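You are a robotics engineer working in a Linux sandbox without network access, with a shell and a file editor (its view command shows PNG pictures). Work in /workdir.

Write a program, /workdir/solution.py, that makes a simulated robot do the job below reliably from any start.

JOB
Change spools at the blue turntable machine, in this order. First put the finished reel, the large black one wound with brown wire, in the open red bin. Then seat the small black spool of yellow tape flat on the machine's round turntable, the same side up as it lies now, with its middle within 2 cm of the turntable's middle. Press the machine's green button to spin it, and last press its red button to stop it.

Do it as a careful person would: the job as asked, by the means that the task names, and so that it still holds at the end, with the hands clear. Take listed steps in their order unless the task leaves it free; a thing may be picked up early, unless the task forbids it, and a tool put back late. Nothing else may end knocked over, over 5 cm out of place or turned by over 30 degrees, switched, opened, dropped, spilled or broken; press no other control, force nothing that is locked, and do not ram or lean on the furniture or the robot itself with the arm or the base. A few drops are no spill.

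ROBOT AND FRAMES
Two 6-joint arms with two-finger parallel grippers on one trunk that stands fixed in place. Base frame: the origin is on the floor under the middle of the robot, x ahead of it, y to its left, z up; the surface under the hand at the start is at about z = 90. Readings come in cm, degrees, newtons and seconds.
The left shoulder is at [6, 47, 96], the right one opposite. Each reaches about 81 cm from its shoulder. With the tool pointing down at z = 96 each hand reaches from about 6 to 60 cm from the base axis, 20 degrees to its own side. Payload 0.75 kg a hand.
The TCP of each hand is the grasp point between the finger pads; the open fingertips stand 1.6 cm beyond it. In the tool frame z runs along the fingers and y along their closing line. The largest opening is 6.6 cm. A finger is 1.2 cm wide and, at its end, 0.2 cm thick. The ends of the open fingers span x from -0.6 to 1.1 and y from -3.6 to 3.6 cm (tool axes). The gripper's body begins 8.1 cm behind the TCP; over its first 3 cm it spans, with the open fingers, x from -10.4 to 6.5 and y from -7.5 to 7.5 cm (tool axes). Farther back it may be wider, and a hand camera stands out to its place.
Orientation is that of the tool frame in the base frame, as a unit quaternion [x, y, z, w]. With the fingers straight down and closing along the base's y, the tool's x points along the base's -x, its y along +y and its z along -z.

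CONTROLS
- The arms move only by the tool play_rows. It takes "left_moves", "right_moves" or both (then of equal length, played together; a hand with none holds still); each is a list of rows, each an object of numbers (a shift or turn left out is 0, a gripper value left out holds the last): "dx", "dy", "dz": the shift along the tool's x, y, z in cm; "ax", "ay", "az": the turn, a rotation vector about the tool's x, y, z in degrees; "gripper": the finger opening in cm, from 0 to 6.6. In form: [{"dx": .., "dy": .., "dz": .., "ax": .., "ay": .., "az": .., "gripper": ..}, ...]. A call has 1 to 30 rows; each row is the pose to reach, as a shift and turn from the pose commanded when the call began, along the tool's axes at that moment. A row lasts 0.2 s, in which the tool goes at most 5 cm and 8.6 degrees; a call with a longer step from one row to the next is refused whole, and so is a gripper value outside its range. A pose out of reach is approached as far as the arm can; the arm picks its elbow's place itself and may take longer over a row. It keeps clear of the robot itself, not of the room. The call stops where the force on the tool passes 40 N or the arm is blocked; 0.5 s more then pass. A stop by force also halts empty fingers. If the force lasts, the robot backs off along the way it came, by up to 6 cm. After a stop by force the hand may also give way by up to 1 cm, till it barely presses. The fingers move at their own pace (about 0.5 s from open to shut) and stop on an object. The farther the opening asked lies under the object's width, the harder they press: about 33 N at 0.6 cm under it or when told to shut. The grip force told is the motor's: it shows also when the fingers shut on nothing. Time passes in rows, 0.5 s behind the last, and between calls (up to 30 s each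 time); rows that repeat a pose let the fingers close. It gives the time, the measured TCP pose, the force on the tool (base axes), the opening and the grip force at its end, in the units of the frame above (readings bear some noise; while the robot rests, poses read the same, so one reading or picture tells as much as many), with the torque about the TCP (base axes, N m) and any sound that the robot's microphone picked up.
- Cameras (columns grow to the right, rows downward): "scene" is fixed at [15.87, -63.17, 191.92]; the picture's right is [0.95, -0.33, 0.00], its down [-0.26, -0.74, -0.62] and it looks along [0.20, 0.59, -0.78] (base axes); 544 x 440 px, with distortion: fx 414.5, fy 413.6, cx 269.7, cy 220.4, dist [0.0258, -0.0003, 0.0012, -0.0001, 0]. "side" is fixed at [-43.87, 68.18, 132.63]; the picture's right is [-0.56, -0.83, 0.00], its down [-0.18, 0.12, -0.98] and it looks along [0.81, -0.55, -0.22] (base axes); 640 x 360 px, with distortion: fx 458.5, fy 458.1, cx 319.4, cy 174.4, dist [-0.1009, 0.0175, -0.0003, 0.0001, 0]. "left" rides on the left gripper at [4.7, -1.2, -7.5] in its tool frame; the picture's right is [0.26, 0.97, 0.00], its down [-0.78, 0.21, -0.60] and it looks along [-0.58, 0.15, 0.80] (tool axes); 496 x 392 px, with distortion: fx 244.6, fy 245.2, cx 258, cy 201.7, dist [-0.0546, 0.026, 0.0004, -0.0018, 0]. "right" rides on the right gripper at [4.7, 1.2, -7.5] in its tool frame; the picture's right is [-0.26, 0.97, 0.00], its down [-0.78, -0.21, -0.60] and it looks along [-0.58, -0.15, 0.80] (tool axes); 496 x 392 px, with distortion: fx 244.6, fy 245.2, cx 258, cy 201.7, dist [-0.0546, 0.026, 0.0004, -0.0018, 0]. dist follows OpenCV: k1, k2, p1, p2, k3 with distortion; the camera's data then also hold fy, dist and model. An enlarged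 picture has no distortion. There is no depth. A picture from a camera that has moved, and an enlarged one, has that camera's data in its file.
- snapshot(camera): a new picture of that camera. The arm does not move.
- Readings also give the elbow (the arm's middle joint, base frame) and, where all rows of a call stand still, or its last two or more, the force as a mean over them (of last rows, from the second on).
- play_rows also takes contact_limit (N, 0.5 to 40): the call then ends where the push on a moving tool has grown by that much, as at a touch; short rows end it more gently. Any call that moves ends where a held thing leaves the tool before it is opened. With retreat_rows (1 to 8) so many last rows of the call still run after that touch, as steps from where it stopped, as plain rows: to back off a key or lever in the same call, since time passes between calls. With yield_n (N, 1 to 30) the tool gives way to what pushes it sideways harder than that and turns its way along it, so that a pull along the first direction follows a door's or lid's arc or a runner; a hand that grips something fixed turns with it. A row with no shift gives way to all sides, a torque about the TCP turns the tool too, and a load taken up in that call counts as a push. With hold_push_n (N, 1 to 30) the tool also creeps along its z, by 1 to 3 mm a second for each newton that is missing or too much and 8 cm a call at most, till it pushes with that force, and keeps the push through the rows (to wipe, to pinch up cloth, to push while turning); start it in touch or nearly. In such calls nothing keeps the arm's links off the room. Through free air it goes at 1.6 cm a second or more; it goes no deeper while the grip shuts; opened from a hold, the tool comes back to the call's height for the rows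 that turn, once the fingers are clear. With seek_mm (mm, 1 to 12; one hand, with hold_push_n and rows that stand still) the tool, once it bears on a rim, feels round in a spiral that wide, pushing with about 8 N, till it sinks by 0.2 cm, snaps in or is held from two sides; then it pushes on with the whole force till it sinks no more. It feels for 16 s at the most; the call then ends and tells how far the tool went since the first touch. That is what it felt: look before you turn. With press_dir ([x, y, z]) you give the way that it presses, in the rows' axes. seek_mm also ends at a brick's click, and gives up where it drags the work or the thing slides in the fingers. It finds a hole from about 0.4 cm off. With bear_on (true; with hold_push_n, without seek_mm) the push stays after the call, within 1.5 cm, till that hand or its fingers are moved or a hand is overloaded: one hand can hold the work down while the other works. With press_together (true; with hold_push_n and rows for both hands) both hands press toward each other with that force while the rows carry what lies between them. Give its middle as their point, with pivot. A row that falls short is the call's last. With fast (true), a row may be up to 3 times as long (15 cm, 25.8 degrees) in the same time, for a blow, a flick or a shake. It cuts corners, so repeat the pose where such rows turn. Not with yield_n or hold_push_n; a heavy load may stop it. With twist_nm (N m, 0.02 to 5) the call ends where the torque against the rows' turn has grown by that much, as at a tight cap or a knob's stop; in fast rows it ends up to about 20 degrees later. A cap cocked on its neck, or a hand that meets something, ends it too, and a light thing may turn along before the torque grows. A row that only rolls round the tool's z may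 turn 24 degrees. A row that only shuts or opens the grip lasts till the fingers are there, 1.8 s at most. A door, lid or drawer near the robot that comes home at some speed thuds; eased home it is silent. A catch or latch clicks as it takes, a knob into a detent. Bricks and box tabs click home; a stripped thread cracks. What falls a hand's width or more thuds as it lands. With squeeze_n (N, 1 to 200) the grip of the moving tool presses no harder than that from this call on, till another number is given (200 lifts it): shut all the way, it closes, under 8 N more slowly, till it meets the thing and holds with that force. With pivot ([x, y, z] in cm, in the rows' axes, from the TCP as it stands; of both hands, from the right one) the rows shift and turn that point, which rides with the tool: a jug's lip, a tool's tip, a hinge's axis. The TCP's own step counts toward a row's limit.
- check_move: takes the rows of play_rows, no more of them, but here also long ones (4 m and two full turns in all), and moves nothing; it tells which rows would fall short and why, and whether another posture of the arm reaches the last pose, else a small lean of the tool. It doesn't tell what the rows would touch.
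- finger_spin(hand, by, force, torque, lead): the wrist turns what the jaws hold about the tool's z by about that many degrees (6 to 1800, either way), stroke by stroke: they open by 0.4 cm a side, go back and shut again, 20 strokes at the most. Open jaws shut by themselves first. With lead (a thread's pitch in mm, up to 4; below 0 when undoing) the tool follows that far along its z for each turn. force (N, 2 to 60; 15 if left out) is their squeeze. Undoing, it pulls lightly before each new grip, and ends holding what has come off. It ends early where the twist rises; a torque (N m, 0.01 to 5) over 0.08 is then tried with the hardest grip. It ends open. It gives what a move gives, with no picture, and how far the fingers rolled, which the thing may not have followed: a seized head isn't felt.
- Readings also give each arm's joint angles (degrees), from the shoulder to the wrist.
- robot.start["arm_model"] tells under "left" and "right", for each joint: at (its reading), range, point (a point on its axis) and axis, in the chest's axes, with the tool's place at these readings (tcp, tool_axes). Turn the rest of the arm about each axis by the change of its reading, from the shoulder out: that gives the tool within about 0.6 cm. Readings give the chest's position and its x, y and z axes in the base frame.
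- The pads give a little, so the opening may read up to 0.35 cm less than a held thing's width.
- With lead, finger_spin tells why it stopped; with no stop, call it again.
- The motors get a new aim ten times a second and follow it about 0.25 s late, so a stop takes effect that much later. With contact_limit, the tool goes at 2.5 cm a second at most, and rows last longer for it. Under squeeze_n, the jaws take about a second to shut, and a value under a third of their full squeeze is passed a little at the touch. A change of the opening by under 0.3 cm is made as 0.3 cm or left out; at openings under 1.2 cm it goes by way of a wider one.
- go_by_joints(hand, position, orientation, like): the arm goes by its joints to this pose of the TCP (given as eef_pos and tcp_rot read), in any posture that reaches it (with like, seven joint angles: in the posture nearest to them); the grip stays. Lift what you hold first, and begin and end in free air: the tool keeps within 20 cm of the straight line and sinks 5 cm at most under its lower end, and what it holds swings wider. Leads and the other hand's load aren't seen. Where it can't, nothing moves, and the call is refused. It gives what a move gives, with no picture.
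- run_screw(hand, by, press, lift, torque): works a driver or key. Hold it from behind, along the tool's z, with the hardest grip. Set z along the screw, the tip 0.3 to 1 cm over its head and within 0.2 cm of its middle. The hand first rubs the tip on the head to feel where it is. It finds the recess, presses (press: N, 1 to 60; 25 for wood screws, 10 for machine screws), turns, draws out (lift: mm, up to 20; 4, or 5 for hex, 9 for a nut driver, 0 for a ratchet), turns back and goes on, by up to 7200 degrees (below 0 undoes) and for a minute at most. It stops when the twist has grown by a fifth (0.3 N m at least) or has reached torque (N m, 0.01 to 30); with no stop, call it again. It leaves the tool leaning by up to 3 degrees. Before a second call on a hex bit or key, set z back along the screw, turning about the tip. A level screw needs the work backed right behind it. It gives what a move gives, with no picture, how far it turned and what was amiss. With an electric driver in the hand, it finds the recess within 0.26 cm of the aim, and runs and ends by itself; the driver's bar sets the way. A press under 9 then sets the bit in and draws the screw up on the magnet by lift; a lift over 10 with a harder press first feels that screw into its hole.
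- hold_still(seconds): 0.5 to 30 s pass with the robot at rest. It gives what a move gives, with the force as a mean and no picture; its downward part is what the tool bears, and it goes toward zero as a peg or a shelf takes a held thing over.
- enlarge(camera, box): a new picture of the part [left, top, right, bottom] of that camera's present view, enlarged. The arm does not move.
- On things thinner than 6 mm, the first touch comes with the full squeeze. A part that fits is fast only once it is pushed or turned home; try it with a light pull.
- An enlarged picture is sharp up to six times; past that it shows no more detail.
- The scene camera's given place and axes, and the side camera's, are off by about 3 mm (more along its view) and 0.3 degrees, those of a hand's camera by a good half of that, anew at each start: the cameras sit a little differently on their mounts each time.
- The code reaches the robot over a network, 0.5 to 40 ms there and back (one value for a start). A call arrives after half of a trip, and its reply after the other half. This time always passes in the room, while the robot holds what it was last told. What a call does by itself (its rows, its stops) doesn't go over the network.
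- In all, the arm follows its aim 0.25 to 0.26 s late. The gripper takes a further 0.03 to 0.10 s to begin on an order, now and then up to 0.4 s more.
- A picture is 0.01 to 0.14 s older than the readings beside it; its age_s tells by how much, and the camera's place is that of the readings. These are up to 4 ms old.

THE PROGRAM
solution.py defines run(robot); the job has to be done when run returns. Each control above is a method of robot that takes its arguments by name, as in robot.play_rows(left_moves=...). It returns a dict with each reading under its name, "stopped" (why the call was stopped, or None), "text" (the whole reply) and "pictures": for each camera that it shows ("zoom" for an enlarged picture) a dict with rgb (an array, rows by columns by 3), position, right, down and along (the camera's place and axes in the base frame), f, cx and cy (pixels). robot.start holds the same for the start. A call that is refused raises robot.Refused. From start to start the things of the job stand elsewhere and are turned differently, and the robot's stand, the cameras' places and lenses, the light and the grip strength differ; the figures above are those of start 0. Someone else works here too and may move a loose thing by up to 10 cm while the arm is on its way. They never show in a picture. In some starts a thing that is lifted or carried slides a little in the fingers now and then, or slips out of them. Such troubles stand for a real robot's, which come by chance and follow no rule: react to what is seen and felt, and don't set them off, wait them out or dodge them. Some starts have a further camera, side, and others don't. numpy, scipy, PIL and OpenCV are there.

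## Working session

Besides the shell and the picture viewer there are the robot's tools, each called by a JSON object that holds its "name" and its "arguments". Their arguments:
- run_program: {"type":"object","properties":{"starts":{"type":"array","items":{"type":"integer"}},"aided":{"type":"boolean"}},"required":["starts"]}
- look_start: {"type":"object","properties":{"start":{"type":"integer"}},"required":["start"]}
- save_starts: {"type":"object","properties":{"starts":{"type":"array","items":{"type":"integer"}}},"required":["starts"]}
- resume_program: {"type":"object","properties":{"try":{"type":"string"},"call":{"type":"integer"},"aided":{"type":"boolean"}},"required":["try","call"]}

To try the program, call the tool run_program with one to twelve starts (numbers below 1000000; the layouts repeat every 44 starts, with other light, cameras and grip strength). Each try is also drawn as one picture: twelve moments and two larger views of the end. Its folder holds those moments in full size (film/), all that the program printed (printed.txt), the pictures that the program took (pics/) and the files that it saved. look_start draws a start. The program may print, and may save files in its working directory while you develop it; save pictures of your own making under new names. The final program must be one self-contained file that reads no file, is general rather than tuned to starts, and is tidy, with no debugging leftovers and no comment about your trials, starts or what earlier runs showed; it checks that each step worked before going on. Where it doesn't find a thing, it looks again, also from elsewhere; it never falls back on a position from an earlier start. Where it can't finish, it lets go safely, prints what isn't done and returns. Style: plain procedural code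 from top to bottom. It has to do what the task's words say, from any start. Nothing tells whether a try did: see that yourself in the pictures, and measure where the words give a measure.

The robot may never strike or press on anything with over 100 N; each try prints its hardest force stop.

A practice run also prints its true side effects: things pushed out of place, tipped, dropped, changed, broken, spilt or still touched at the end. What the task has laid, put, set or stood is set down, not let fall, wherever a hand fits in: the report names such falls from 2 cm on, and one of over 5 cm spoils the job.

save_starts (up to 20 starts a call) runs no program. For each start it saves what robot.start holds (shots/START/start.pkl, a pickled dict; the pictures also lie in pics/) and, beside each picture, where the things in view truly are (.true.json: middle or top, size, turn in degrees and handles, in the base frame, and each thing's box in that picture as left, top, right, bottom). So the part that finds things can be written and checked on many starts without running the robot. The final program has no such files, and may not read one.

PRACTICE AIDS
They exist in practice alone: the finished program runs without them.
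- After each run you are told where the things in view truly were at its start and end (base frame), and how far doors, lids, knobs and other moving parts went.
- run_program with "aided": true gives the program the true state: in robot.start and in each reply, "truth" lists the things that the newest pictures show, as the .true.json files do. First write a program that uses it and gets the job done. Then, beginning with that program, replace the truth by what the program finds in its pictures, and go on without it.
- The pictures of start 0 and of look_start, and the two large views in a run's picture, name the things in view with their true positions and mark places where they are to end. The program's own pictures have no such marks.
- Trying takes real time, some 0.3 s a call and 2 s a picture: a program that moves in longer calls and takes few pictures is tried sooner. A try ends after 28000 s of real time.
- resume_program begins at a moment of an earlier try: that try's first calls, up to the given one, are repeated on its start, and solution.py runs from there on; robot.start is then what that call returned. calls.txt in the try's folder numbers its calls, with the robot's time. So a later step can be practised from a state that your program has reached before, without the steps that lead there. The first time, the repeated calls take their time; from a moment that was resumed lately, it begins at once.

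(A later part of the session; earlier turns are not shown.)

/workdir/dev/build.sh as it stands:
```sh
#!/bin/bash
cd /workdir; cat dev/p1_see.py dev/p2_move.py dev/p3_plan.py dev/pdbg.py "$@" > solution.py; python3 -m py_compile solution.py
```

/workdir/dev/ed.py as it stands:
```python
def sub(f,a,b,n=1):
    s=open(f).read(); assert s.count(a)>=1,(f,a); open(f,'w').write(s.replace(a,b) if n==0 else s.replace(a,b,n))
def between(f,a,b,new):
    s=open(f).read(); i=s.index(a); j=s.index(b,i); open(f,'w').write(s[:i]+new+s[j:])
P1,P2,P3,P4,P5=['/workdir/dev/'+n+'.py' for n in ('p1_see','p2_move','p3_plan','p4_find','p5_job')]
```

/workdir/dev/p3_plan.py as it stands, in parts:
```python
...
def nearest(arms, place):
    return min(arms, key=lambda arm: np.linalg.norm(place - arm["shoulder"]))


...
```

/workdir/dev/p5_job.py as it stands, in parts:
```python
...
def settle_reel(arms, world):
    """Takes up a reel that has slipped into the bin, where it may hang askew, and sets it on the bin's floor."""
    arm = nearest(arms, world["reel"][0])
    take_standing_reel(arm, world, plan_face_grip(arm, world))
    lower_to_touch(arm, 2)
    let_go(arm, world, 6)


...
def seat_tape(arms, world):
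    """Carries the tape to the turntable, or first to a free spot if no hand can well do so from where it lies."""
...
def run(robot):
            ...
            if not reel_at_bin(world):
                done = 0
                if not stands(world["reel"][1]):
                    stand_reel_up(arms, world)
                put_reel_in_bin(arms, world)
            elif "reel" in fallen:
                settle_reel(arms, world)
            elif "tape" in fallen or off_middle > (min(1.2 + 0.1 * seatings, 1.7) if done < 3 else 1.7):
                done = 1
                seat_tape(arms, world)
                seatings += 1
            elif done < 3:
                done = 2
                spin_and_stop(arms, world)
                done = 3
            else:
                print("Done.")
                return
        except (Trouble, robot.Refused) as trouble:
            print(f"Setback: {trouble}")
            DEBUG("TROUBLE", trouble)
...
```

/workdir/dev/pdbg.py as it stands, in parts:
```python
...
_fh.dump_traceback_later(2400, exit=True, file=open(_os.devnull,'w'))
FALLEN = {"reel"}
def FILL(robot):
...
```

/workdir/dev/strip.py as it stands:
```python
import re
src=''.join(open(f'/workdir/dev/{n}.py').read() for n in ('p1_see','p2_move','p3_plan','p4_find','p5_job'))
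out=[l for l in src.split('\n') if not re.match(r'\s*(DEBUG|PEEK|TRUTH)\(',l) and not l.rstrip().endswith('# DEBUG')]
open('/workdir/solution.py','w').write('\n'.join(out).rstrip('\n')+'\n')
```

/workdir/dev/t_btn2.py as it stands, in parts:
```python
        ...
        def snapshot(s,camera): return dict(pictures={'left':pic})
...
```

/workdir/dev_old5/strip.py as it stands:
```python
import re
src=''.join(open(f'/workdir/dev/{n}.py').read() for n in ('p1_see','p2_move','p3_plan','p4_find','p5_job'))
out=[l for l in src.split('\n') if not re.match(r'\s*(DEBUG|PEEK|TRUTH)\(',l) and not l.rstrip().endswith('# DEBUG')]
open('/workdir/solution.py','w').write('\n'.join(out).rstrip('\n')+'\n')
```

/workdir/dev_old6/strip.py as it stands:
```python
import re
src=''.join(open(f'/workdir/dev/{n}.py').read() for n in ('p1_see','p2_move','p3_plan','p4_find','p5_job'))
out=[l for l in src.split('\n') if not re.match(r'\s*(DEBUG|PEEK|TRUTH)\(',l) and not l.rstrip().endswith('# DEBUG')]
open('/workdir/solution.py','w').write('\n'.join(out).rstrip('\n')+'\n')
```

```bash
cd /workdir && head -45 runs/032_start118/log.txt | cut -c1-170; grep "let go" runs/032_start118/log.txt; cat > /tmp/e.py <<'EOF'
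import sys
sys.path.insert(0, "dev")
from ed import *
sub(P5, '''    """Takes up a reel that has slipped into the bin, where it may hang askew, and sets it on the bin's floor."""
    arm = nearest(arms, world["reel"][0])
''', '''    """Takes up a reel that has slipped into the bin, and sets it down on the bin's floor."""
    print("The reel has fallen into the bin; it is taken up and set down.")
    arm = nearest(arms, world["reel"][0])
''')
sub(P5, '''                done = 1
                seat_tape(arms, world)
''', '''                done = 1
                if "tape" in fallen and off_middle < 2:
                    print("The tape has fallen onto the turntable's middle; it is taken up and set down.")
                seat_tape(arms, world)
''')
sub("dev/pdbg.py", 'FALLEN = {"reel"}', 'FALLEN = set()')
EOF
python3 /tmp/e.py && dev/build.sh dev/p4_find.py dev/p5_job.py && sed -n 1,60p dev/mock.py; nproc
```

```text
mount left [-0.05  0.08  0.02] 0.99
mount right [ 0.2  -0.11 -0.3 ] 0.95
machine scene [ 59.72  34.95 101.7 ] 0.88
survey scene (-8, -59) ['bin', 'reel', 'tape']
  bench bin [ 35.9  -38.12  93.68] 140 False 0.96
  bench reel [ 37.79 -41.34  94.94] 52 True 0.57
  filling 0.45351043643263755
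  bench tape [44.89 -4.1  91.38] 1 False 0.99
survey scene (-4, 0) ['reel']
  bench reel [42.15  3.16 94.96] 30 True 0.26
  filling 0.0
survey side (-8, -59) ['reel']
  bench reel [ 37.71 -40.12  94.94] 53 True 0.93
WORLD {'machine': array([ 59.72,  34.95, 101.7 ]), 'reel': array([ 37.71, -40.12,  94.94]), 'bin': array([ 35.9 , -38.12,  93.68]), 'tape': array([44.89, -4.1 , 91.38])} 
face grip [ 3.96  5.08 10.51 22.33  3.63  4.79 10.33 21.56]
  travel right [ 37.99 -40.33 106.24] h 90.0 7.0 7.0 6.0 short 0.0 gap 4.7  [12.  5. 85. -0. 90. 48.]
  move right [ 37.99 -40.33 106.24] err [ 0.06  0.09 -0.16] [0.1 0.3 0.3] [-14.0, -2.1, -8.8] 44.5
    first 0.82 other 0.89 [ 38.17 -41.73  95.08] [ 38.5  -42.    95.45]
  seen reel [ 38.47 -42.03  95.46] 55 lean [-0.18  0.13  0.  ] 0.89
  move right [ 38.76 -42.24 106.76] err [ 0.01 -0.02 -0.01] [-0.   0.2 -0.2] [-12.4, -1.1, -9.6] 45.2
  seen reel [ 38.28 -42.08  95.5 ] 54 lean [-0.13  0.09 -0.  ] 0.87
  move right [ 38.56 -42.29 102.8 ] err [-0.13 -0.03 -0.1 ] [0.  0.2 0.4] [16.3, 2.6, 5.6] 42.4
  seen reel [ 38.47 -41.61  95.17] 53 lean [ 2.67 -1.98 -0.  ] 0.91
  move right [ 38.75 -41.81 102.47] err [0.05 0.01 0.03] [-0.1 -0.4 -0.1] [-14.1, -4.6, -8.3] 42.4
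  seen reel [ 38.56 -41.61  95.25] 54 lean [ 2.81 -2.09 -0.  ] 0.95
  move right [ 38.84 -41.81  99.65] err [ 0.05  0.02 -0.07] [ 0.  -0.3 -0. ] [2.8, -0.6, 7.8] 40.8
  move right [ 38.9  -41.8  101.54] err [ 0.   -0.01 -0.36] [-0.2  0.5 -0.1] [1.3, -0.5, -12.1] 42.0
  load [ 0.51 -0.03  4.26] [-0.  1.  0.] 0.89 [0. 0. 0.]
  move right [ 38.9  -41.81 100.48] err [-0.06  0.02 -0.17] [-0.   0.4  0.3] [2.2, -0.1, 6.2] 41.5
  lower 1.05 0.10 [2.1, -0.8, 5.8] [ 38.91 -41.81 100.06]
  lower 1.40 0.23 [2.7, -1.1, 6.0] [ 38.9  -41.77  99.84]
  lower 1.75 0.30 [3.4, 0.4, 8.9] [ 38.88 -41.79  99.56]
  lower 2.10 0.63 [4.4, -0.3, 17.4] [ 38.92 -41.83  99.54]
  lower 2.45 0.90 [6.4, -0.2, 24.1] [ 39.06 -41.96  99.46]
  let go [0.37 0.37 0.37]
  move right [ 38.95 -41.95 105.5 ] err [ 0.   -0.14  0.09] [ 0.1 -0.1 -0.1] [-1.3, 0.3, -10.3] 44.6
  travel right [  8.96 -63.74 107.  ] h 90.0 7.0 0.0 -6.0 short 0.0 gap 3.5  [-80. -25. 109.  -0.  96.  -0.]
survey scene (-8, -59) ['bin', 'reel', 'tape']
  bench bin [ 35.91 -38.21  93.61] 140 False 0.95
  bench reel [ 37.41 -41.25  94.95] 51 True 0.55
  filling 0.4686907020872865
  bench tape [44.89 -4.1  91.38] 0 False 0.99
WORLD {'machine': array([ 59.72,  34.95, 101.7 ]), 'reel': array([ 35.91, -38.21,  95.11]), 'bin': array([ 35.91, -38.21,  93.61]), 'tape': array([44.89, -4.1 , 91.38])} 
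shift left [ 59.72  34.95 103.1 ] cost 5.8 direct 5.8 tilt 30
  travel left [41.83 -0.46 99.1 ] h 112.0 7.0 25.0 -6.0 short 0.0 gap 2.0  [-54.  40.  56.   2.  54.  -4.]
  let go [0.37 0.37 0.37]
  let go [0.46 0.48 0.73]
import pickle,sys,time,os,json,glob
os.chdir('/tmp')
exec(open('/workdir/solution.py').read())
sys.path.insert(0,'/workdir/dev')
class Mock:
    class Refused(Exception): pass
    def __init__(s,n):
        s.start=pickle.load(open(f'/workdir/shots/{n}/start.pkl','rb')); s.r={k:v for k,v in s.start.items() if k!='pictures'}; s.n=0
        s.T={t['name']:t for f in glob.glob(f'/workdir/shots/{n}/pics/*.true.json') for t in json.load(open(f))['things']}
        s.width=6
    def snapshot(s,camera): return dict(pictures=s.start['pictures'],truth=list(s.T.values()))
    def enlarge(s,camera,box): return dict(pictures={'zoom':s.start['pictures'][camera]},truth=list(s.T.values()))
    def hold_still(s,seconds): return dict(s.r,stopped=None,text='')
    def go_by_joints(s,hand,position,orientation): return dict(s.r,stopped=None,text='')
    def play_rows(s,left_moves=None,right_moves=None,**k):
        s.n+=1
        for side,rows in (('left',left_moves),('right',right_moves)):
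            if not rows: continue
            assert 1<=len(rows)<=30
            p=np.array(s.r[side+'_eef_pos']); R=Rotation.from_quat(s.r[side+'_tcp_rot']); w=rows[-1]
            last=np.zeros(3),LEVEL
            for w in rows:
                cur=np.array([w['dx'],w['dy'],w['dz']]),Rotation.from_rotvec([w['ax'],w['ay'],w['az']],degrees=True)
                assert np.linalg.norm(cur[0]-last[0])<5 and np.degrees((last[1].inv()*cur[1]).magnitude())<8.6; last=cur
                if 'gripper' in w: s.r[side+'_gripper_width']=w['gripper'] or s.width
            s.r[side+'_eef_pos']=list(p+R.apply(cur[0])); s.r[side+'_tcp_rot']=list((R*cur[1]).as_quat())
        return dict(s.r,stopped=None,text='')
FIRST_LAG=np.zeros((2,6)); SAG=SAG*0
def measure(arm,world,name): pass
def see_load(arm): pass
_pick=pick
def pick(arm,world,name,load,opening,width,offsets):
    arm['robot'].width=width; _pick(arm,world,name,load,opening,width,offsets)
def lower_to_touch(arm,expected,way=-UP):
    move(arm,arm['pos']+expected*way,true_rot(arm)); return expected
_lamps=[]
def lit_lamps(arm,world):
    _lamps.append(0); return ['green'] if len(_lamps)%2==1 else []
def survey(arms,world):
    for arm in arms: park(arm,world)
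    if 'machine' not in world:
        T=arms[0]['robot'].T; g=lambda n:np.array(T[n]['centre'])
        world.update(reel=(g('welding wire reel'),LEVEL),tape=(g('label tape'),LEVEL),bin=(g('finished parts bin'),yawed(T['finished parts bin']['yaw']+90)),machine=(np.array(T['wheel balancer table top']['top']),LEVEL))
    world['tape']=world['tape'][0],LEVEL; world['unchecked']=set()
for n in sys.argv[1:]:
    t=time.time(); m=Mock(int(n)); DEBUG('=====',n)
    run(m)
    print(n,'calls',m.n,'secs',round(time.time()-t,1))
2
```

```bash
cd /workdir && cat dev/plans.py; ls shots | tr '\n' ' '; (timeout 560 python3 dev/mock.py $(seq 0 43) > /tmp/mock.out 2>&1; grep -c Done /tmp/mock.out; grep -v "Done\|calls" /tmp/mock.out; tail -3 /tmp/mock.out; python3 dev/plans.py | cut -c1-200)
```

```text
import re,sys
row=''
for l in open('/tmp/log.txt'):
    w=l.split()
    if l.startswith('====='): print(row); row=w[1].rjust(2)
    elif l.startswith('wall'): row+=f' W {w[2][0]} t{float(w[3]):.0f} {float(w[4]):.1f}'
    elif l.startswith('tipping'): row+=' | T '+re.sub(r'\s+',' ',l[8:].strip())
    elif l.startswith('binning'): row+=f' | B t{float(w[2]):.0f} l{float(w[3]):.0f} {w[5]}'
    elif l.startswith('shift'): row+=' | S '+w[1][0]+' '+' '.join(w[-6:]).replace('cost ','').replace('direct ','d').replace('tilt ','t')
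    elif l.startswith('TROUBLE'): row+=' !!'+l[8:30].strip()
    elif 'travel' in l:
        m=re.search(r'short ([\d.]+) gap ([-\d.]+)',l)
        if float(m[1])>1.2 or float(m[2])<0.3: row+=f' <s{m[1]} g{m[2]}>'
print(row)
0 1 10 11 12 13 14 15 16 17 18 19 2 20 21 22 23 24 25 26 27 28 29 3 30 31 32 33 34 35 36 37 38 39 4 40 41 42 43 5 6 7 8 9 44
42 calls 72 secs 8.0
Done.
43 calls 75 secs 7.8

 0 W r t0 0.0 | T 2.3 [ 36.64 -23.33 101. ] | B t15 l0 3.8 | S l 4.9 d4.9 t30
 1 W r t0 1.1 | T 4.3 [ 30.15 -16.52 101. ] | B t0 l0 3.0 | S l 6.2 d6.2 t30
 2 W r t35 2.9 | T 3.9 [ 38.31 -18.33 101.05] | B t0 l-21 10.9 | S r 6.8 d9.3 t30 | S l 4.3 d4.3 t30
 3 W r t45 4.7 | T 7.2 [ 36.3 -37.19 101.05] | B t0 l0 2.9 | S l 6.1 d6.1 t40
 4 W r t35 2.4 | T 5.5 [ 47.99 -50.28 101.05] | B t-15 l-14 8.3 | S l 12.9 d12.9 t58
 5 W r t20 1.4 | T 4.1 [ 53.1 -38.82 101.04] | B t0 l0 3.0 | S r 8.9 d64.1 t30 | S l 6.7 d6.7 t46
 6 W r t35 2.7 | T 6.4 [ 45.14 -58.16 101.05] | B t0 l0 2.8 | S l 7.5 d7.5 t46
 7 W r t0 0.6 | T 4.4 [ 33.15 -21.52 101. ] | B t0 l0 2.7 | S l 6.4 d6.4 t40
 8 W r t0 0.9 | T 3.2 [ 30.29 -11.99 101. ] | B t0 l0 2.9 | S r 8.5 d19.2 t40 | S l 4.4 d4.4 t30
 9 W r t20 1.4 | T 2.6 [ 33.3 -10.32 101.04] | B t-30 l0 6.7 | S l 4.8 d4.8 t30
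10 W r t0 0.0 | T 3.5 [ 30.29 -14.99 101. ] | B t0 l0 2.7 | S l 4.3 d4.3 t30
11 W r t20 1.8 | T 4.5 [ 51.1 -45.18 101.04] | B t0 l0 2.7 | S l 4.3 d4.3 t30
12 W r t0 0.1 | T 4.6 [ 30.15 -18.52 101. ] | B t0 l0 3.0 | S l 4.6 d4.6 t30
13 W r t20 1.5 | T 2.8 [ 33.3 -10.32 101.04] | B t30 l0 5.4 | S l 6.9 d6.9 t30
14 W r t35 2.9 | T 5.2 [ 41.35 -16.17 101.05] | B t30 l0 5.5 | S l 7.6 d7.6 t46
15 W r t0 1.0 | T 3.4 [ 34.01 -17.71 101. ] | B t15 l-7 5.8 | S l 4.4 d4.4 t30
16 W r t20 1.4 | T 3.1 [ 30.3 -8.32 101.04] | B t0 l0 2.9 | S r 8.9 d22.1 t40 | S l 4.4 d4.4 t30
17 W r t0 0.2 | T 2.8 [ 35.29 -16.99 101. ] | B t15 l0 4.0 | S r 8.9 d16.3 t30 | S l 6.7 d6.7 t46
18 W r t20 1.4 | T 5.9 [ 33.1 -15.18 101.04] | B t0 l0 2.9 | S l 6.3 d6.3 t30
19 W r t0 0.0 | T 3.2 [ 35.23 -12.85 101. ] | B t0 l0 2.7 | S l 5.9 d5.9 t30
20 W r t20 1.3 | T 2.6 [ 33.3 -12.32 101.04] | B t0 l0 2.7 | S l 5.5 d5.5 t30
21 W r t0 1.0 | T 4.2 [ 39.37 -26.79 101. ] | B t0 l0 2.7 | S l 5.7 d5.7 t30
22 W r t35 4.4 | T 5.5 [ 49.99 -47.28 101.05] | B t0 l0 3.6 | S l 5.8 d5.8 t40
23 W r t35 2.5 | T 5.4 [ 50.99 -50.28 101.05] | B t0 l0 2.8 | S l 5.4 d5.4 t30
24 W r t0 0.0 | T 2.3 [ 30.29 -14.99 101. ] | B t0 l0 2.8 | S r 6.5 d6.5 t30 | S l 4.4 d4.4 t30
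25 W l t20 4.1 | T 8.4 [ 29.82 -10.1 101.04] | B t0 l7 5.3 | S l 4.0 d4.0 t30
26 W r t0 0.8 | T 3.3 [ 42.52 -33.85 101. ] | B t0 l-14 7.0 | S r 14.6 d292.3 t52 | S l 7.6 d7.6 t46
27 W r t20 1.3 | T 2.9 [ 33.3 -11.32 101.04] | B t0 l0 3.0 | S l 4.6 d4.6 t30
28 W r t0 0.0 | T 2.3 [ 33.64 -24.33 101. ] | B t0 l0 2.8 | S r 10.1 d38.3 t30 | S l 7.8 d7.8 t40
29 W l t35 4.4 | T 9.0 [ 39.63 -10.16 101.05] | B t-30 l21 25.3 | S l 15.2 d15.2 t52
30 W r t20 1.3 | T 3.8 [ 35.81 -14.5 101.04] | B t0 l0 2.9 | S l 6.0 d6.0 t30
31 W r t0 0.8 | T 3.4 [ 30.29 -11.99 101. ] | B t0 l0 2.8 | S r 8.1 d14.1 t40 | S l 4.4 d4.4 t30
32 W r t20 1.9 | T 5.8 [ 48.27 -55.1 101.04] | B t0 l-7 4.6 | S l 9.9 d9.9 t52
33 W l t0 2.7 | T 8.7 [ 30.12 10.73 101. ] | B t0 l0 3.0 | S l 5.0 d5.0 t30 <s2.6 g0.3>
34 W r t0 0.0 | T 4.8 [ 33.15 -18.52 101. ] | B t0 l0 2.8 | S l 5.3 d5.3 t30
35 W r t20 1.4 | T 8.7 [ 29.95 -13.92 101.04] | B t0 l0 2.8 | S l 5.0 d5.0 t30 <s2.4 g0.6>
36 W r t35 2.4 | T 6.3 [ 38.99 -45.28 101.05] | B t15 l0 3.9 | S l 8.3 d8.3 t46
37 W r t0 0.9 | T 4.3 [ 30.15 -17.52 101. ] | B t0 l0 2.7 | S l 6.4 d6.4 t30 <s1.6 g0.7>
38 W r t20 1.4 | T 5.7 [ 51.1 -43.18 101.04] | B t0 l0 3.0 | S l 4.4 d4.4 t30
39 W r t0 0.3 | T 2.7 [ 34.01 -16.71 101. ] | B t30 l0 6.0 | S l 4.6 d4.6 t30
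40 W r t0 0.0 | T 2.6 [ 33.29 -63.01 101. ] | B t15 l7 5.9 | S r 9.5 d9.5 t52
41 W r t35 2.4 | T 4.4 [ 34.63 -25.84 101.05] | B t0 l-7 4.7 | S l 4.0 d4.0 t30
42 W r t0 0.1 | T 4.6 [ 30.29 -10.99 101. ] | B t0 l0 2.8 | S l 4.0 d4.0 t30
43 W r t20 1.4 | T 8.5 [ 34.82 -17.1 101.04] | B t0 l0 2.7 | S l 13.6 d13.6 t52
```

```bash
cd /workdir && cat > dev/probe_tilt.py <<'EOF'
def run(robot):
    for t in robot.snapshot(camera="scene")["truth"]:
        if t["name"] in ("label tape", "welding wire reel"):
            print(t["name"], t.get("centre"), "tilt", t.get("tilt"))
EOF
cp dev/probe_tilt.py solution.py
```

```text
(no output)
```

{"name": "resume_program", "arguments": {"try": "029_start117", "call": 146, "aided": true}}

```text
start 117: the program ran to its end; ended at 204 s after 1 calls; force stops 0; side effects: none; picture: runs/033_start117/film.png
truly, at the start (base frame, cm): welding wire reel middle [49.9, 9.5, 93.0], turned -68.0 degrees; finished parts bin middle [66.8, -25.6, 93.7], turned -178.0 degrees; label tape middle [69.7, 14.3, 91.4], turned 76.0 degrees; wheel balancer table top top [65.0, 50.0, 101.7], turned -90.0 degrees; wheel balancer start button middle [36.2, 36.4, 95.0], slid to -0.0 (shut 0.0, open 0.4); wheel balancer stop button middle [36.2, 31.6, 95.0], slid to -0.0 (shut 0.0, open 0.4); wheel balancer table middle [65.0, 50.0, 101.1], turned to 0.0 degrees (shut 0.0, open 360.0)
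truly, at the end (base frame, cm): welding wire reel middle [68.0, -27.4, 95.3], turned -83.0 degrees; finished parts bin middle [66.8, -25.6, 93.7], turned -178.0 degrees; label tape middle [65.7, 49.6, 103.1], turned -58.0 degrees; wheel balancer table top top [65.0, 50.0, 101.7], turned 148.0 degrees; wheel balancer start button middle [36.2, 36.4, 95.0], slid to -0.0 (shut 0.0, open 0.4); wheel balancer stop button middle [36.2, 31.6, 95.0], slid to -0.0 (shut 0.0, open 0.4)
truly, parts that move: wheel balancer start button slides from 0 (shut) to 4 (open) mm: -0 at the start, -0 to 3 on the way, -0 at the end; wheel balancer stop button slides from 0 (shut) to 4 (open) mm: -0 at the start, -0 to 4 on the way, -0 at the end; wheel balancer table turns from 0 (shut) to 360 (open) degrees: 0 at the start, 0 to 1317.9 on the way, 1317.9 at the end; aero bench drawer slides from 0 (shut) to 351 (open) mm: 0 at the start, 0 to 0 on the way, 0 at the end
welding wire reel [68.0, -27.4, 95.3] tilt 91
label tape [65.7, 49.6, 103.1] tilt 0
```

{"name": "resume_program", "arguments": {"try": "029_start119", "call": 191, "aided": true}}

```text
start 119: the program ran to its end; ended at 258 s after 1 calls; force stops 0; side effects: none; picture: runs/034_start119/film.png
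truly, at the start (base frame, cm): welding wire reel middle [39.4, -11.9, 93.0], turned -103.0 degrees; finished parts bin middle [42.4, -32.4, 93.7], turned 75.0 degrees; label tape middle [46.6, 3.4, 91.4], turned 179.0 degrees; wheel balancer table top top [60.0, 35.0, 101.7], turned -90.0 degrees; wheel balancer start button middle [31.2, 21.4, 95.0], slid to -0.0 (shut 0.0, open 0.4); wheel balancer stop button middle [31.2, 16.6, 95.0], slid to -0.0 (shut 0.0, open 0.4); wheel balancer table middle [60.0, 35.0, 101.1], turned to 0.0 degrees (shut 0.0, open 360.0); aero bench drawer middle [43.3, -30.0, 77.3], slid to 0.0 (shut 0.0, open 35.1)
truly, at the end (base frame, cm): welding wire reel middle [42.6, -32.1, 95.3], turned -14.0 degrees; finished parts bin middle [42.4, -32.4, 93.7], turned 75.0 degrees; label tape middle [60.7, 35.2, 103.1], turned 104.0 degrees; wheel balancer table top top [60.0, 35.0, 101.7], turned -153.0 degrees; wheel balancer start button middle [31.2, 21.4, 95.0], slid to -0.0 (shut 0.0, open 0.4); wheel balancer stop button middle [31.2, 16.6, 95.0], slid to -0.0 (shut 0.0, open 0.4)
truly, parts that move: wheel balancer start button slides from 0 (shut) to 4 (open) mm: -0 at the start, -0 to 3.7 on the way, -0 at the end; wheel balancer stop button slides from 0 (shut) to 4 (open) mm: -0 at the start, -0 to 3.3 on the way, -0 at the end; wheel balancer table turns from 0 (shut) to 360 (open) degrees: 0 at the start, 0 to 1377.1 on the way, 1377.1 at the end; aero bench drawer slides from 0 (shut) to 351 (open) mm: 0 at the start, 0 to 0 on the way, 0 at the end
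welding wire reel [42.6, -32.1, 95.3] tilt 91
label tape [60.7, 35.2, 103.1] tilt 0
```

```bash
cd /workdir && head -3 solution.py && python3 dev/strip.py && python3 -m py_compile solution.py && awk 'length>120' solution.py; grep -n -i "debug\|peek\|truth\|open(\|FILL(\|FALLEN\b" solution.py; python3 - <<'EOF'
import ast, re, builtins
src = open('/workdir/solution.py').read(); tree = ast.parse(src)
top = [n.name for n in tree.body if isinstance(n, (ast.FunctionDef, ast.ClassDef))] + [t.id for n in tree.body if isinstance(n, ast.Assign) for x in n.targets for t in ast.walk(x) if isinstance(t, ast.Name)]
print("unused top:", [n for n in top if len(re.findall(r'\b%s\b' % n, src)) < 2])
imports = {'cv2','np','interp1d','map_coordinates','Rotation'}
for f in tree.body:
    if isinstance(f, ast.FunctionDef):
        st = {n.id for n in ast.walk(f) if isinstance(n, ast.Name) and isinstance(n.ctx, ast.Store)} | {a.arg for n in ast.walk(f) if isinstance(n, ast.arguments) for a in n.args + ([n.vararg] if n.vararg else [])} | {n.name for n in ast.walk(f) if isinstance(n, (ast.FunctionDef, ast.ExceptHandler)) and n is not f and n.name}
        ld = {n.id for n in ast.walk(f) if isinstance(n, ast.Name) and isinstance(n.ctx, ast.Load)}
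        if st - ld - {'_'}: print(f.name, 'unused', st - ld - {'_'})
        und = ld - st - set(top) - imports - set(dir(builtins))
        if und: print(f.name, 'UNDEFINED', und)
EOF
cp solution.py dev/final_v3.py; sed -n '/^def run/,$p' solution.py
```

```text
def run(robot):
    for t in robot.snapshot(camera="scene")["truth"]:
        if t["name"] in ("label tape", "welding wire reel"):
1105:    print("The reel has fallen into the bin; it is taken up and set down.")
1218:            fallen = world["not set down"] if world["setbacks"] < 7 else ()
1224:            elif "reel" in fallen:
1226:            elif "tape" in fallen or off_middle > (min(1.2 + 0.1 * seatings, 1.7) if done < 3 else 1.7):
1228:                if "tape" in fallen and off_middle < 2:
1229:                    print("The tape has fallen onto the turntable's middle; it is taken up and set down.")
unused top: []
def run(robot):
    arms = [make_arm(robot, side) for side in ("left", "right")]
    world = {"scene shift": np.zeros(3), "scene errors": [np.zeros(3)], "not set down": set(), "setbacks": 0,
             "dice": np.random.default_rng(0)}
    for arm in arms:
        check_mount(arm, robot.start["pictures"][arm["side"]])
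        renew_aim(arm)

    steps = ["put the reel in the bin", "seat the tape on the turntable", "spin and stop the turntable"]
    done = seatings = 0
    for _ in range(24):
        try:
            survey(arms, world)
            off_middle = np.linalg.norm((world["tape"][0] - world["machine"][0])[:2])
            fallen = world["not set down"] if world["setbacks"] < 7 else ()
            if not reel_at_bin(world):
                done = 0
                if not stands(world["reel"][1]):
                    stand_reel_up(arms, world)
                put_reel_in_bin(arms, world)
            elif "reel" in fallen:
                settle_reel(arms, world)
            elif "tape" in fallen or off_middle > (min(1.2 + 0.1 * seatings, 1.7) if done < 3 else 1.7):
                done = 1
                if "tape" in fallen and off_middle < 2:
                    print("The tape has fallen onto the turntable's middle; it is taken up and set down.")
                seat_tape(arms, world)
                seatings += 1
            elif done < 3:
                done = 2
                spin_and_stop(arms, world)
                done = 3
            else:
                print("Done.")
                return
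        except (Trouble, robot.Refused) as trouble:
            print(f"Setback: {trouble}")
            world["setbacks"] += 1
            get_clear(arms, world)
            if world["setbacks"] > 11:
                break
    get_clear(arms, world)
    print("Not done: " + ", ".join(steps[done:] or ["check the result"]))
```

{"name": "run_program", "arguments": {"starts": [124,125,126,127,128,129,130,131,132,133,134,135]}}

```text
start 124: the program ran to its end; ended at 184 s after 139 calls; force stops 0; side effects: none; picture: runs/035_start124/film.png
truly, at the start (base frame, cm): welding wire reel middle [35.1, 2.4, 93.0], turned 26.0 degrees; finished parts bin middle [46.8, -21.7, 93.7], turned 163.0 degrees; label tape middle [60.2, 2.7, 91.4], turned -64.0 degrees; wheel balancer table top top [60.0, 45.0, 101.7], turned -90.0 degrees; wheel balancer start button middle [31.2, 31.4, 95.0], slid to -0.0 (shut 0.0, open 0.4); wheel balancer stop button middle [31.2, 26.6, 95.0], slid to -0.0 (shut 0.0, open 0.4); wheel balancer table middle [60.0, 45.0, 101.1], turned to 0.0 degrees (shut 0.0, open 360.0)
truly, at the end (base frame, cm): welding wire reel middle [47.0, -21.7, 95.4], turned 73.0 degrees; finished parts bin middle [46.8, -21.7, 93.7], turned 163.0 degrees; label tape middle [60.2, 44.6, 103.1], turned -176.0 degrees; wheel balancer table top top [60.0, 45.0, 101.7], turned 120.0 degrees; wheel balancer start button middle [31.2, 31.4, 95.0], slid to -0.0 (shut 0.0, open 0.4); wheel balancer stop button middle [31.2, 26.6, 95.0], slid to -0.0 (shut 0.0, open 0.4); wing model middle [37.0, -95.2, 92.0], turned -90.0 degrees
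truly, parts that move: wheel balancer start button slides from 0 (shut) to 4 (open) mm: -0 at the start, -0 to 4 on the way, -0 at the end; wheel balancer stop button slides from 0 (shut) to 4 (open) mm: -0 at the start, -0 to 4 on the way, -0 at the end; wheel balancer table turns from 0 (shut) to 360 (open) degrees: 0 at the start, 0 to 1290 on the way, 1290 at the end; aero bench drawer slides from 0 (shut) to 351 (open) mm: 0 at the start, 0 to 0 on the way, 0 at the end
Done.

start 125: the program ran to its end; ended at 214 s after 152 calls; force stops 0; side effects: none; picture: runs/035_start125/film.png
truly, at the start (base frame, cm): welding wire reel middle [34.4, -7.0, 93.0], turned 69.0 degrees; finished parts bin middle [48.8, -35.6, 93.7], turned 90.0 degrees; label tape middle [40.7, 15.7, 91.4], turned -59.0 degrees; wheel balancer table top top [60.0, 45.0, 101.7], turned -90.0 degrees; wheel balancer start button middle [31.2, 31.4, 95.0], slid to -0.0 (shut 0.0, open 0.4); wheel balancer stop button middle [31.2, 26.6, 95.0], slid to -0.0 (shut 0.0, open 0.4); wheel balancer table middle [60.0, 45.0, 101.1], turned to 0.0 degrees (shut 0.0, open 360.0)
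truly, at the end (base frame, cm): welding wire reel middle [48.8, -35.5, 95.4], turned 180.0 degrees; finished parts bin middle [48.8, -35.6, 93.7], turned 90.0 degrees; label tape middle [59.2, 44.2, 103.1], turned -104.0 degrees; wheel balancer table top top [60.0, 45.0, 101.7], turned -66.0 degrees; wheel balancer start button middle [31.2, 31.4, 95.0], slid to -0.0 (shut 0.0, open 0.4); wheel balancer stop button middle [31.2, 26.6, 95.0], slid to -0.0 (shut 0.0, open 0.4); wing model middle [37.0, -95.2, 92.0], turned -90.0 degrees
truly, parts that move: wheel balancer start button slides from 0 (shut) to 4 (open) mm: -0 at the start, -0 to 3 on the way, -0 at the end; wheel balancer stop button slides from 0 (shut) to 4 (open) mm: -0 at the start, -0 to 3.6 on the way, -0 at the end; wheel balancer table turns from 0 (shut) to 360 (open) degrees: 0 at the start, 0 to 1463.9 on the way, 1463.9 at the end; aero bench drawer slides from 0 (shut) to 351 (open) mm: 0 at the start, 0 to 0 on the way, 0 at the end
Setback: the reel is not where it was
Done.

start 126: the program ran to its end; ended at 179 s after 135 calls; force stops 0; side effects: none; picture: runs/035_start126/film.png
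truly, at the start (base frame, cm): welding wire reel middle [34.7, -2.0, 93.0], turned 65.0 degrees; finished parts bin middle [40.7, -19.8, 93.7], turned 23.0 degrees; label tape middle [49.8, 13.4, 91.4], turned 135.0 degrees; wheel balancer table top top [60.0, 50.0, 101.7], turned -90.0 degrees; wheel balancer start button middle [31.2, 36.4, 95.0], slid to -0.0 (shut 0.0, open 0.4); wheel balancer stop button middle [31.2, 31.6, 95.0], slid to -0.0 (shut 0.0, open 0.4); wheel balancer table middle [60.0, 50.0, 101.1], turned to 0.0 degrees (shut 0.0, open 360.0)
truly, at the end (base frame, cm): welding wire reel middle [40.7, -19.5, 95.4], turned 114.0 degrees; finished parts bin middle [40.7, -19.8, 93.7], turned 23.0 degrees; label tape middle [60.3, 50.1, 103.1], turned -14.0 degrees; wheel balancer table top top [60.0, 50.0, 101.7], turned 133.0 degrees; wheel balancer start button middle [31.2, 36.4, 95.0], slid to -0.0 (shut 0.0, open 0.4); wheel balancer stop button middle [31.2, 31.6, 95.0], slid to -0.0 (shut 0.0, open 0.4); wing model middle [37.0, -90.2, 92.0], turned -90.0 degrees
truly, parts that move: wheel balancer start button slides from 0 (shut) to 4 (open) mm: -0 at the start, -0 to 4 on the way, -0 at the end; wheel balancer stop button slides from 0 (shut) to 4 (open) mm: -0 at the start, -0 to 4 on the way, -0 at the end; wheel balancer table turns from 0 (shut) to 360 (open) degrees: 0 at the start, 0 to 1302.9 on the way, 1302.9 at the end; aero bench drawer slides from 0 (shut) to 351 (open) mm: 0 at the start, 0 to 0 on the way, 0 at the end
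Done.

start 127: the program ran to its end; ended at 180 s after 132 calls; force stops 0; side effects: none; picture: runs/035_start127/film.png
truly, at the start (base frame, cm): welding wire reel middle [31.7, -9.6, 93.0], turned 31.0 degrees; finished parts bin middle [61.0, -32.6, 93.7], turned -118.0 degrees; label tape middle [32.8, 6.6, 91.4], turned -16.0 degrees; wheel balancer table top top [60.0, 40.0, 101.7], turned -90.0 degrees; wheel balancer start button middle [31.2, 26.4, 95.0], slid to -0.0 (shut 0.0, open 0.4); wheel balancer stop button middle [31.2, 21.6, 95.0], slid to -0.0 (shut 0.0, open 0.4); wheel balancer table middle [60.0, 40.0, 101.1], turned to 0.0 degrees (shut 0.0, open 360.0)
truly, at the end (base frame, cm): welding wire reel middle [60.8, -32.5, 95.4], turned 151.0 degrees; finished parts bin middle [61.0, -32.6, 93.7], turned -118.0 degrees; label tape middle [60.1, 39.8, 103.1], turned -173.0 degrees; wheel balancer table top top [60.0, 40.0, 101.7], turned 135.0 degrees; wheel balancer start button middle [31.2, 26.4, 95.0], slid to -0.0 (shut 0.0, open 0.4); wheel balancer stop button middle [31.2, 21.6, 95.0], slid to -0.0 (shut 0.0, open 0.4)
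truly, parts that move: wheel balancer start button slides from 0 (shut) to 4 (open) mm: -0 at the start, -0 to 3.3 on the way, -0 at the end; wheel balancer stop button slides from 0 (shut) to 4 (open) mm: -0 at the start, -0 to 3 on the way, -0 at the end; wheel balancer table turns from 0 (shut) to 360 (open) degrees: 0 at the start, -0.6 to 1305 on the way, 1305 at the end; aero bench drawer slides from 0 (shut) to 351 (open) mm: 0 at the start, 0 to 0 on the way, 0 at the end
Done.

start 128: the program ran to its end; ended at 165 s after 129 calls; force stops 0; side effects: none; picture: runs/035_start128/film.png
truly, at the start (base frame, cm): welding wire reel middle [38.5, -59.3, 93.0], turned -39.0 degrees; finished parts bin middle [55.7, -66.2, 93.7], turned 9.0 degrees; label tape middle [51.1, -42.3, 91.4], turned 120.0 degrees; wheel balancer table top top [60.0, -5.0, 101.7], turned -90.0 degrees; wheel balancer start button middle [31.3, -18.6, 95.0], slid to -0.0 (shut 0.0, open 0.4); wheel balancer stop button middle [31.3, -23.4, 95.0], slid to -0.0 (shut 0.0, open 0.4); damper dyno speed dial middle [44.1, 67.0, 117.0], turned to -0.0 degrees (shut 0.0, open 240.0); damper dyno stop button middle [44.6, 64.6, 100.0], slid to -0.0 (shut 0.0, open 0.4); damper dyno start button middle [44.6, 69.4, 100.0], slid to -0.0 (shut 0.0, open 0.4)
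truly, at the end (base frame, cm): welding wire reel middle [54.8, -66.3, 95.4], turned -74.0 degrees; finished parts bin middle [55.7, -66.2, 93.7], turned 9.0 degrees; label tape middle [59.8, -4.5, 103.1], turned 11.0 degrees; wheel balancer table top top [60.0, -5.0, 101.7], turned 162.0 degrees; wheel balancer start button middle [31.3, -18.6, 95.0], slid to -0.0 (shut 0.0, open 0.4); wheel balancer stop button middle [31.3, -23.4, 95.0], slid to -0.0 (shut 0.0, open 0.4); damper dyno stop button middle [44.6, 64.6, 100.0], slid to -0.0 (shut 0.0, open 0.4); damper dyno start button middle [44.6, 69.4, 100.0], slid to -0.0 (shut 0.0, open 0.4); damper dyno speed dial middle [44.1, 67.0, 117.0], turned to -0.0 degrees (shut 0.0, open 240.0)
truly, parts that move: wheel balancer start button slides from 0 (shut) to 4 (open) mm: -0 at the start, -0 to 4 on the way, -0 at the end; wheel balancer stop button slides from 0 (shut) to 4 (open) mm: -0 at the start, -0 to 4 on the way, -0 at the end; damper dyno speed dial turns from 0 (shut) to 240 (open) degrees: -0 at the start, -0 to -0 on the way, -0 at the end; damper dyno stop button slides from 0 (shut) to 4 (open) mm: -0 at the start, -0 to -0 on the way, -0 at the end; damper dyno start button slides from 0 (shut) to 4 (open) mm: -0 at the start, -0 to -0 on the way, -0 at the end; aero bench drawer slides from 0 (shut) to 351 (open) mm: 0 at the start, 0 to 0 on the way, 0 at the end; wheel balancer table turns from 0 (shut) to 360 (open) degrees: 0 at the start, 0 to 1332.4 on the way, 1332.4 at the end
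Done.

start 129: the program ran to its end; ended at 175 s after 133 calls; force stops 0; side effects: none; picture: runs/035_start129/film.png
truly, at the start (base frame, cm): welding wire reel middle [50.9, -10.8, 93.0], turned 91.0 degrees; finished parts bin middle [52.0, -28.3, 93.7], turned 3.0 degrees; label tape middle [33.4, -3.3, 91.4], turned 24.0 degrees; wheel balancer table top top [60.0, 40.0, 101.7], turned -90.0 degrees; wheel balancer start button middle [31.2, 26.4, 95.0], slid to -0.0 (shut 0.0, open 0.4); wheel balancer stop button middle [31.2, 21.6, 95.0], slid to -0.0 (shut 0.0, open 0.4); wheel balancer table middle [60.0, 40.0, 101.1], turned to 0.0 degrees (shut 0.0, open 360.0)
truly, at the end (base frame, cm): welding wire reel middle [51.3, -28.1, 95.3], turned 93.0 degrees; finished parts bin middle [52.0, -28.3, 93.7], turned 3.0 degrees; label tape middle [59.7, 39.8, 103.1], turned -104.0 degrees; wheel balancer table top top [60.0, 40.0, 101.7], turned 94.0 degrees; wheel balancer start button middle [31.2, 26.4, 95.0], slid to -0.0 (shut 0.0, open 0.4); wheel balancer stop button middle [31.2, 21.6, 95.0], slid to -0.0 (shut 0.0, open 0.4)
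truly, parts that move: wheel balancer start button slides from 0 (shut) to 4 (open) mm: -0 at the start, -0 to 4 on the way, -0 at the end; wheel balancer stop button slides from 0 (shut) to 4 (open) mm: -0 at the start, -0 to 2.8 on the way, -0 at the end; wheel balancer table turns from 0 (shut) to 360 (open) degrees: 0 at the start, 0 to 1263.6 on the way, 1263.6 at the end; aero bench drawer slides from 0 (shut) to 351 (open) mm: 0 at the start, 0 to 0 on the way, 0 at the end
Done.

start 130: the program ran to its end; ended at 171 s after 130 calls; force stops 0; side effects: none; picture: runs/035_start130/film.png
truly, at the start (base frame, cm): welding wire reel middle [30.5, -11.2, 93.0], turned 1.0 degrees; finished parts bin middle [40.6, -29.2, 93.7], turned -19.0 degrees; label tape middle [31.9, 2.6, 91.4], turned 113.0 degrees; wheel balancer table top top [60.0, 45.0, 101.7], turned -90.0 degrees; wheel balancer start button middle [31.2, 31.4, 95.0], slid to -0.0 (shut 0.0, open 0.4); wheel balancer stop button middle [31.2, 26.6, 95.0], slid to -0.0 (shut 0.0, open 0.4); wheel balancer table middle [60.0, 45.0, 101.1], turned to 0.0 degrees (shut 0.0, open 360.0)
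truly, at the end (base frame, cm): welding wire reel middle [40.5, -29.5, 95.3], turned 73.0 degrees; finished parts bin middle [40.6, -29.2, 93.7], turned -19.0 degrees; label tape middle [60.1, 44.7, 103.1], turned -56.0 degrees; wheel balancer table top top [60.0, 45.0, 101.7], turned 41.0 degrees; wheel balancer start button middle [31.2, 31.4, 95.0], slid to -0.0 (shut 0.0, open 0.4); wheel balancer stop button middle [31.2, 26.6, 95.0], slid to -0.0 (shut 0.0, open 0.4)
truly, parts that move: wheel balancer start button slides from 0 (shut) to 4 (open) mm: -0 at the start, -0 to 3.5 on the way, -0 at the end; wheel balancer stop button slides from 0 (shut) to 4 (open) mm: -0 at the start, -0 to 2.4 on the way, -0 at the end; wheel balancer table turns from 0 (shut) to 360 (open) degrees: 0 at the start, -2.3 to 1211.4 on the way, 1211.4 at the end; aero bench drawer slides from 0 (shut) to 351 (open) mm: 0 at the start, 0 to 0 on the way, 0 at the end
Done.

start 131: the program ran to its end; ended at 188 s after 139 calls; force stops 0; side effects: none; picture: runs/035_start131/film.png
truly, at the start (base frame, cm): welding wire reel middle [36.6, -4.7, 93.0], turned 102.0 degrees; finished parts bin middle [47.0, -34.9, 93.7], turned 104.0 degrees; label tape middle [58.0, 6.7, 91.4], turned 133.0 degrees; wheel balancer table top top [65.0, 40.0, 101.7], turned -90.0 degrees; wheel balancer start button middle [36.2, 26.4, 95.0], slid to -0.0 (shut 0.0, open 0.4); wheel balancer stop button middle [36.2, 21.6, 95.0], slid to -0.0 (shut 0.0, open 0.4); wheel balancer table middle [65.0, 40.0, 101.1], turned to 0.0 degrees (shut 0.0, open 360.0)
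truly, at the end (base frame, cm): welding wire reel middle [46.7, -34.5, 95.4], turned -167.0 degrees; finished parts bin middle [47.0, -34.9, 93.7], turned 104.0 degrees; label tape middle [64.5, 40.2, 103.1], turned 140.0 degrees; wheel balancer table top top [65.0, 40.0, 101.7], turned -83.0 degrees; wheel balancer start button middle [36.2, 26.4, 95.0], slid to -0.0 (shut 0.0, open 0.4); wheel balancer stop button middle [36.2, 21.6, 95.0], slid to -0.0 (shut 0.0, open 0.4)
truly, parts that move: wheel balancer start button slides from 0 (shut) to 4 (open) mm: -0 at the start, -0 to 3.5 on the way, -0 at the end; wheel balancer stop button slides from 0 (shut) to 4 (open) mm: -0 at the start, -0 to 2.5 on the way, -0 at the end; wheel balancer table turns from 0 (shut) to 360 (open) degrees: 0 at the start, -0.1 to 1447 on the way, 1447 at the end; aero bench drawer slides from 0 (shut) to 351 (open) mm: 0 at the start, 0 to 0 on the way, 0 at the end
Done.

start 132: the program ran to its end; ended at 176 s after 134 calls; force stops 0; side effects: none; picture: runs/035_start132/film.png
truly, at the start (base frame, cm): welding wire reel middle [38.9, -23.1, 93.0], turned -127.0 degrees; finished parts bin middle [55.1, -42.0, 93.7], turned -110.0 degrees; label tape middle [37.6, -4.4, 91.4], turned -126.0 degrees; wheel balancer table top top [60.0, 35.0, 101.7], turned -90.0 degrees; wheel balancer start button middle [31.2, 21.4, 95.0], slid to -0.0 (shut 0.0, open 0.4); wheel balancer stop button middle [31.2, 16.6, 95.0], slid to -0.0 (shut 0.0, open 0.4); wheel balancer table middle [60.0, 35.0, 101.1], turned to 0.0 degrees (shut 0.0, open 360.0); aero bench drawer middle [43.3, -30.0, 77.3], slid to 0.0 (shut 0.0, open 35.1)
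truly, at the end (base frame, cm): welding wire reel middle [55.2, -41.7, 95.3], turned 161.0 degrees; finished parts bin middle [55.1, -42.0, 93.7], turned -110.0 degrees; label tape middle [60.1, 35.2, 103.1], turned 147.0 degrees; wheel balancer table top top [60.0, 35.0, 101.7], turned 171.0 degrees; wheel balancer start button middle [31.2, 21.4, 95.0], slid to -0.0 (shut 0.0, open 0.4); wheel balancer stop button middle [31.2, 16.6, 95.0], slid to -0.0 (shut 0.0, open 0.4)
truly, parts that move: wheel balancer start button slides from 0 (shut) to 4 (open) mm: -0 at the start, -0 to 3.3 on the way, -0 at the end; wheel balancer stop button slides from 0 (shut) to 4 (open) mm: -0 at the start, -0 to 3 on the way, -0 at the end; wheel balancer table turns from 0 (shut) to 360 (open) degrees: 0 at the start, 0 to 1341 on the way, 1341 at the end; aero bench drawer slides from 0 (shut) to 351 (open) mm: 0 at the start, 0 to 0 on the way, 0 at the end
Done.

start 133: the program ran to its end; ended at 180 s after 132 calls; force stops 0; side effects: none; picture: runs/035_start133/film.png
truly, at the start (base frame, cm): welding wire reel middle [42.8, -13.9, 93.0], turned 132.0 degrees; finished parts bin middle [49.0, -32.7, 93.7], turned -11.0 degrees; label tape middle [38.2, 7.7, 91.4], turned -79.0 degrees; wheel balancer table top top [60.0, 40.0, 101.7], turned -90.0 degrees; wheel balancer start button middle [31.2, 26.4, 95.0], slid to -0.0 (shut 0.0, open 0.4); wheel balancer stop button middle [31.2, 21.6, 95.0], slid to -0.0 (shut 0.0, open 0.4); wheel balancer table middle [60.0, 40.0, 101.1], turned to 0.0 degrees (shut 0.0, open 360.0)
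truly, at the end (base frame, cm): welding wire reel middle [48.9, -32.5, 95.4], turned -101.0 degrees; finished parts bin middle [49.0, -32.7, 93.7], turned -11.0 degrees; label tape middle [60.7, 40.2, 103.1], turned 33.0 degrees; wheel balancer table top top [60.0, 40.0, 101.7], turned 66.0 degrees; wheel balancer start button middle [31.2, 26.4, 95.0], slid to -0.0 (shut 0.0, open 0.4); wheel balancer stop button middle [31.2, 21.6, 95.0], slid to -0.0 (shut 0.0, open 0.4)
truly, parts that move: wheel balancer start button slides from 0 (shut) to 4 (open) mm: -0 at the start, -0 to 4 on the way, -0 at the end; wheel balancer stop button slides from 0 (shut) to 4 (open) mm: -0 at the start, -0 to 3 on the way, -0 at the end; wheel balancer table turns from 0 (shut) to 360 (open) degrees: 0 at the start, 0 to 1236.2 on the way, 1236.2 at the end; aero bench drawer slides from 0 (shut) to 351 (open) mm: 0 at the start, 0 to 0 on the way, 0 at the end
Done.

start 134: the program ran to its end; ended at 222 s after 163 calls; force stops 0; side effects: none; picture: runs/035_start134/film.png
truly, at the start (base frame, cm): welding wire reel middle [54.4, -8.0, 93.0], turned 16.0 degrees; finished parts bin middle [59.4, -26.1, 93.7], turned 21.0 degrees; label tape middle [41.7, 2.5, 91.4], turned 36.0 degrees; wheel balancer table top top [60.0, 35.0, 101.7], turned -90.0 degrees; wheel balancer start button middle [31.2, 21.4, 95.0], slid to -0.0 (shut 0.0, open 0.4); wheel balancer stop button middle [31.2, 16.6, 95.0], slid to -0.0 (shut 0.0, open 0.4); wheel balancer table middle [60.0, 35.0, 101.1], turned to 0.0 degrees (shut 0.0, open 360.0); aero bench drawer middle [43.3, -30.0, 77.3], slid to 0.0 (shut 0.0, open 35.1)
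truly, at the end (base frame, cm): welding wire reel middle [61.4, -25.5, 95.4], turned 109.0 degrees; finished parts bin middle [59.7, -26.0, 93.7], turned 21.0 degrees; label tape middle [60.2, 35.6, 103.1], turned -29.0 degrees; wheel balancer table top top [60.0, 35.0, 101.7], turned 152.0 degrees; wheel balancer start button middle [31.2, 21.4, 95.0], slid to -0.0 (shut 0.0, open 0.4); wheel balancer stop button middle [31.2, 16.6, 95.0], slid to -0.0 (shut 0.0, open 0.4)
truly, parts that move: wheel balancer start button slides from 0 (shut) to 4 (open) mm: -0 at the start, -0 to 2.5 on the way, -0 at the end; wheel balancer stop button slides from 0 (shut) to 4 (open) mm: -0 at the start, -0 to 2.7 on the way, -0 at the end; wheel balancer table turns from 0 (shut) to 360 (open) degrees: 0 at the start, -2.7 to 1322 on the way, 1322 at the end; aero bench drawer slides from 0 (shut) to 351 (open) mm: 0 at the start, 0 to 0 on the way, 0 at the end
Done.

start 135: the program ran to its end; ended at 179 s after 132 calls; force stops 0; side effects: none; picture: runs/035_start135/film.png
truly, at the start (base frame, cm): welding wire reel middle [54.5, 0.8, 93.0], turned 166.0 degrees; finished parts bin middle [41.0, -20.8, 93.7], turned -109.0 degrees; label tape middle [49.7, 17.3, 91.4], turned 142.0 degrees; wheel balancer table top top [65.0, 50.0, 101.7], turned -90.0 degrees; wheel balancer start button middle [36.2, 36.4, 95.0], slid to -0.0 (shut 0.0, open 0.4); wheel balancer stop button middle [36.2, 31.6, 95.0], slid to -0.0 (shut 0.0, open 0.4); wheel balancer table middle [65.0, 50.0, 101.1], turned to 0.0 degrees (shut 0.0, open 360.0)
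truly, at the end (base frame, cm): welding wire reel middle [41.7, -19.9, 95.3], turned 161.0 degrees; finished parts bin middle [41.0, -20.8, 93.7], turned -109.0 degrees; label tape middle [64.9, 50.0, 103.1], turned 41.0 degrees; wheel balancer table top top [65.0, 50.0, 101.7], turned -151.0 degrees; wheel balancer start button middle [36.2, 36.4, 95.0], slid to -0.0 (shut 0.0, open 0.4); wheel balancer stop button middle [36.2, 31.6, 95.0], slid to -0.0 (shut 0.0, open 0.4); wing model middle [42.0, -90.2, 92.0], turned -90.0 degrees
truly, parts that move: wheel balancer start button slides from 0 (shut) to 4 (open) mm: -0 at the start, -0 to 2.9 on the way, -0 at the end; wheel balancer stop button slides from 0 (shut) to 4 (open) mm: -0 at the start, -0 to 2.4 on the way, -0 at the end; wheel balancer table turns from 0 (shut) to 360 (open) degrees: 0 at the start, -1.2 to 1378.8 on the way, 1378.8 at the end; aero bench drawer slides from 0 (shut) to 351 (open) mm: 0 at the start, 0 to 0 on the way, 0 at the end
Done.
```

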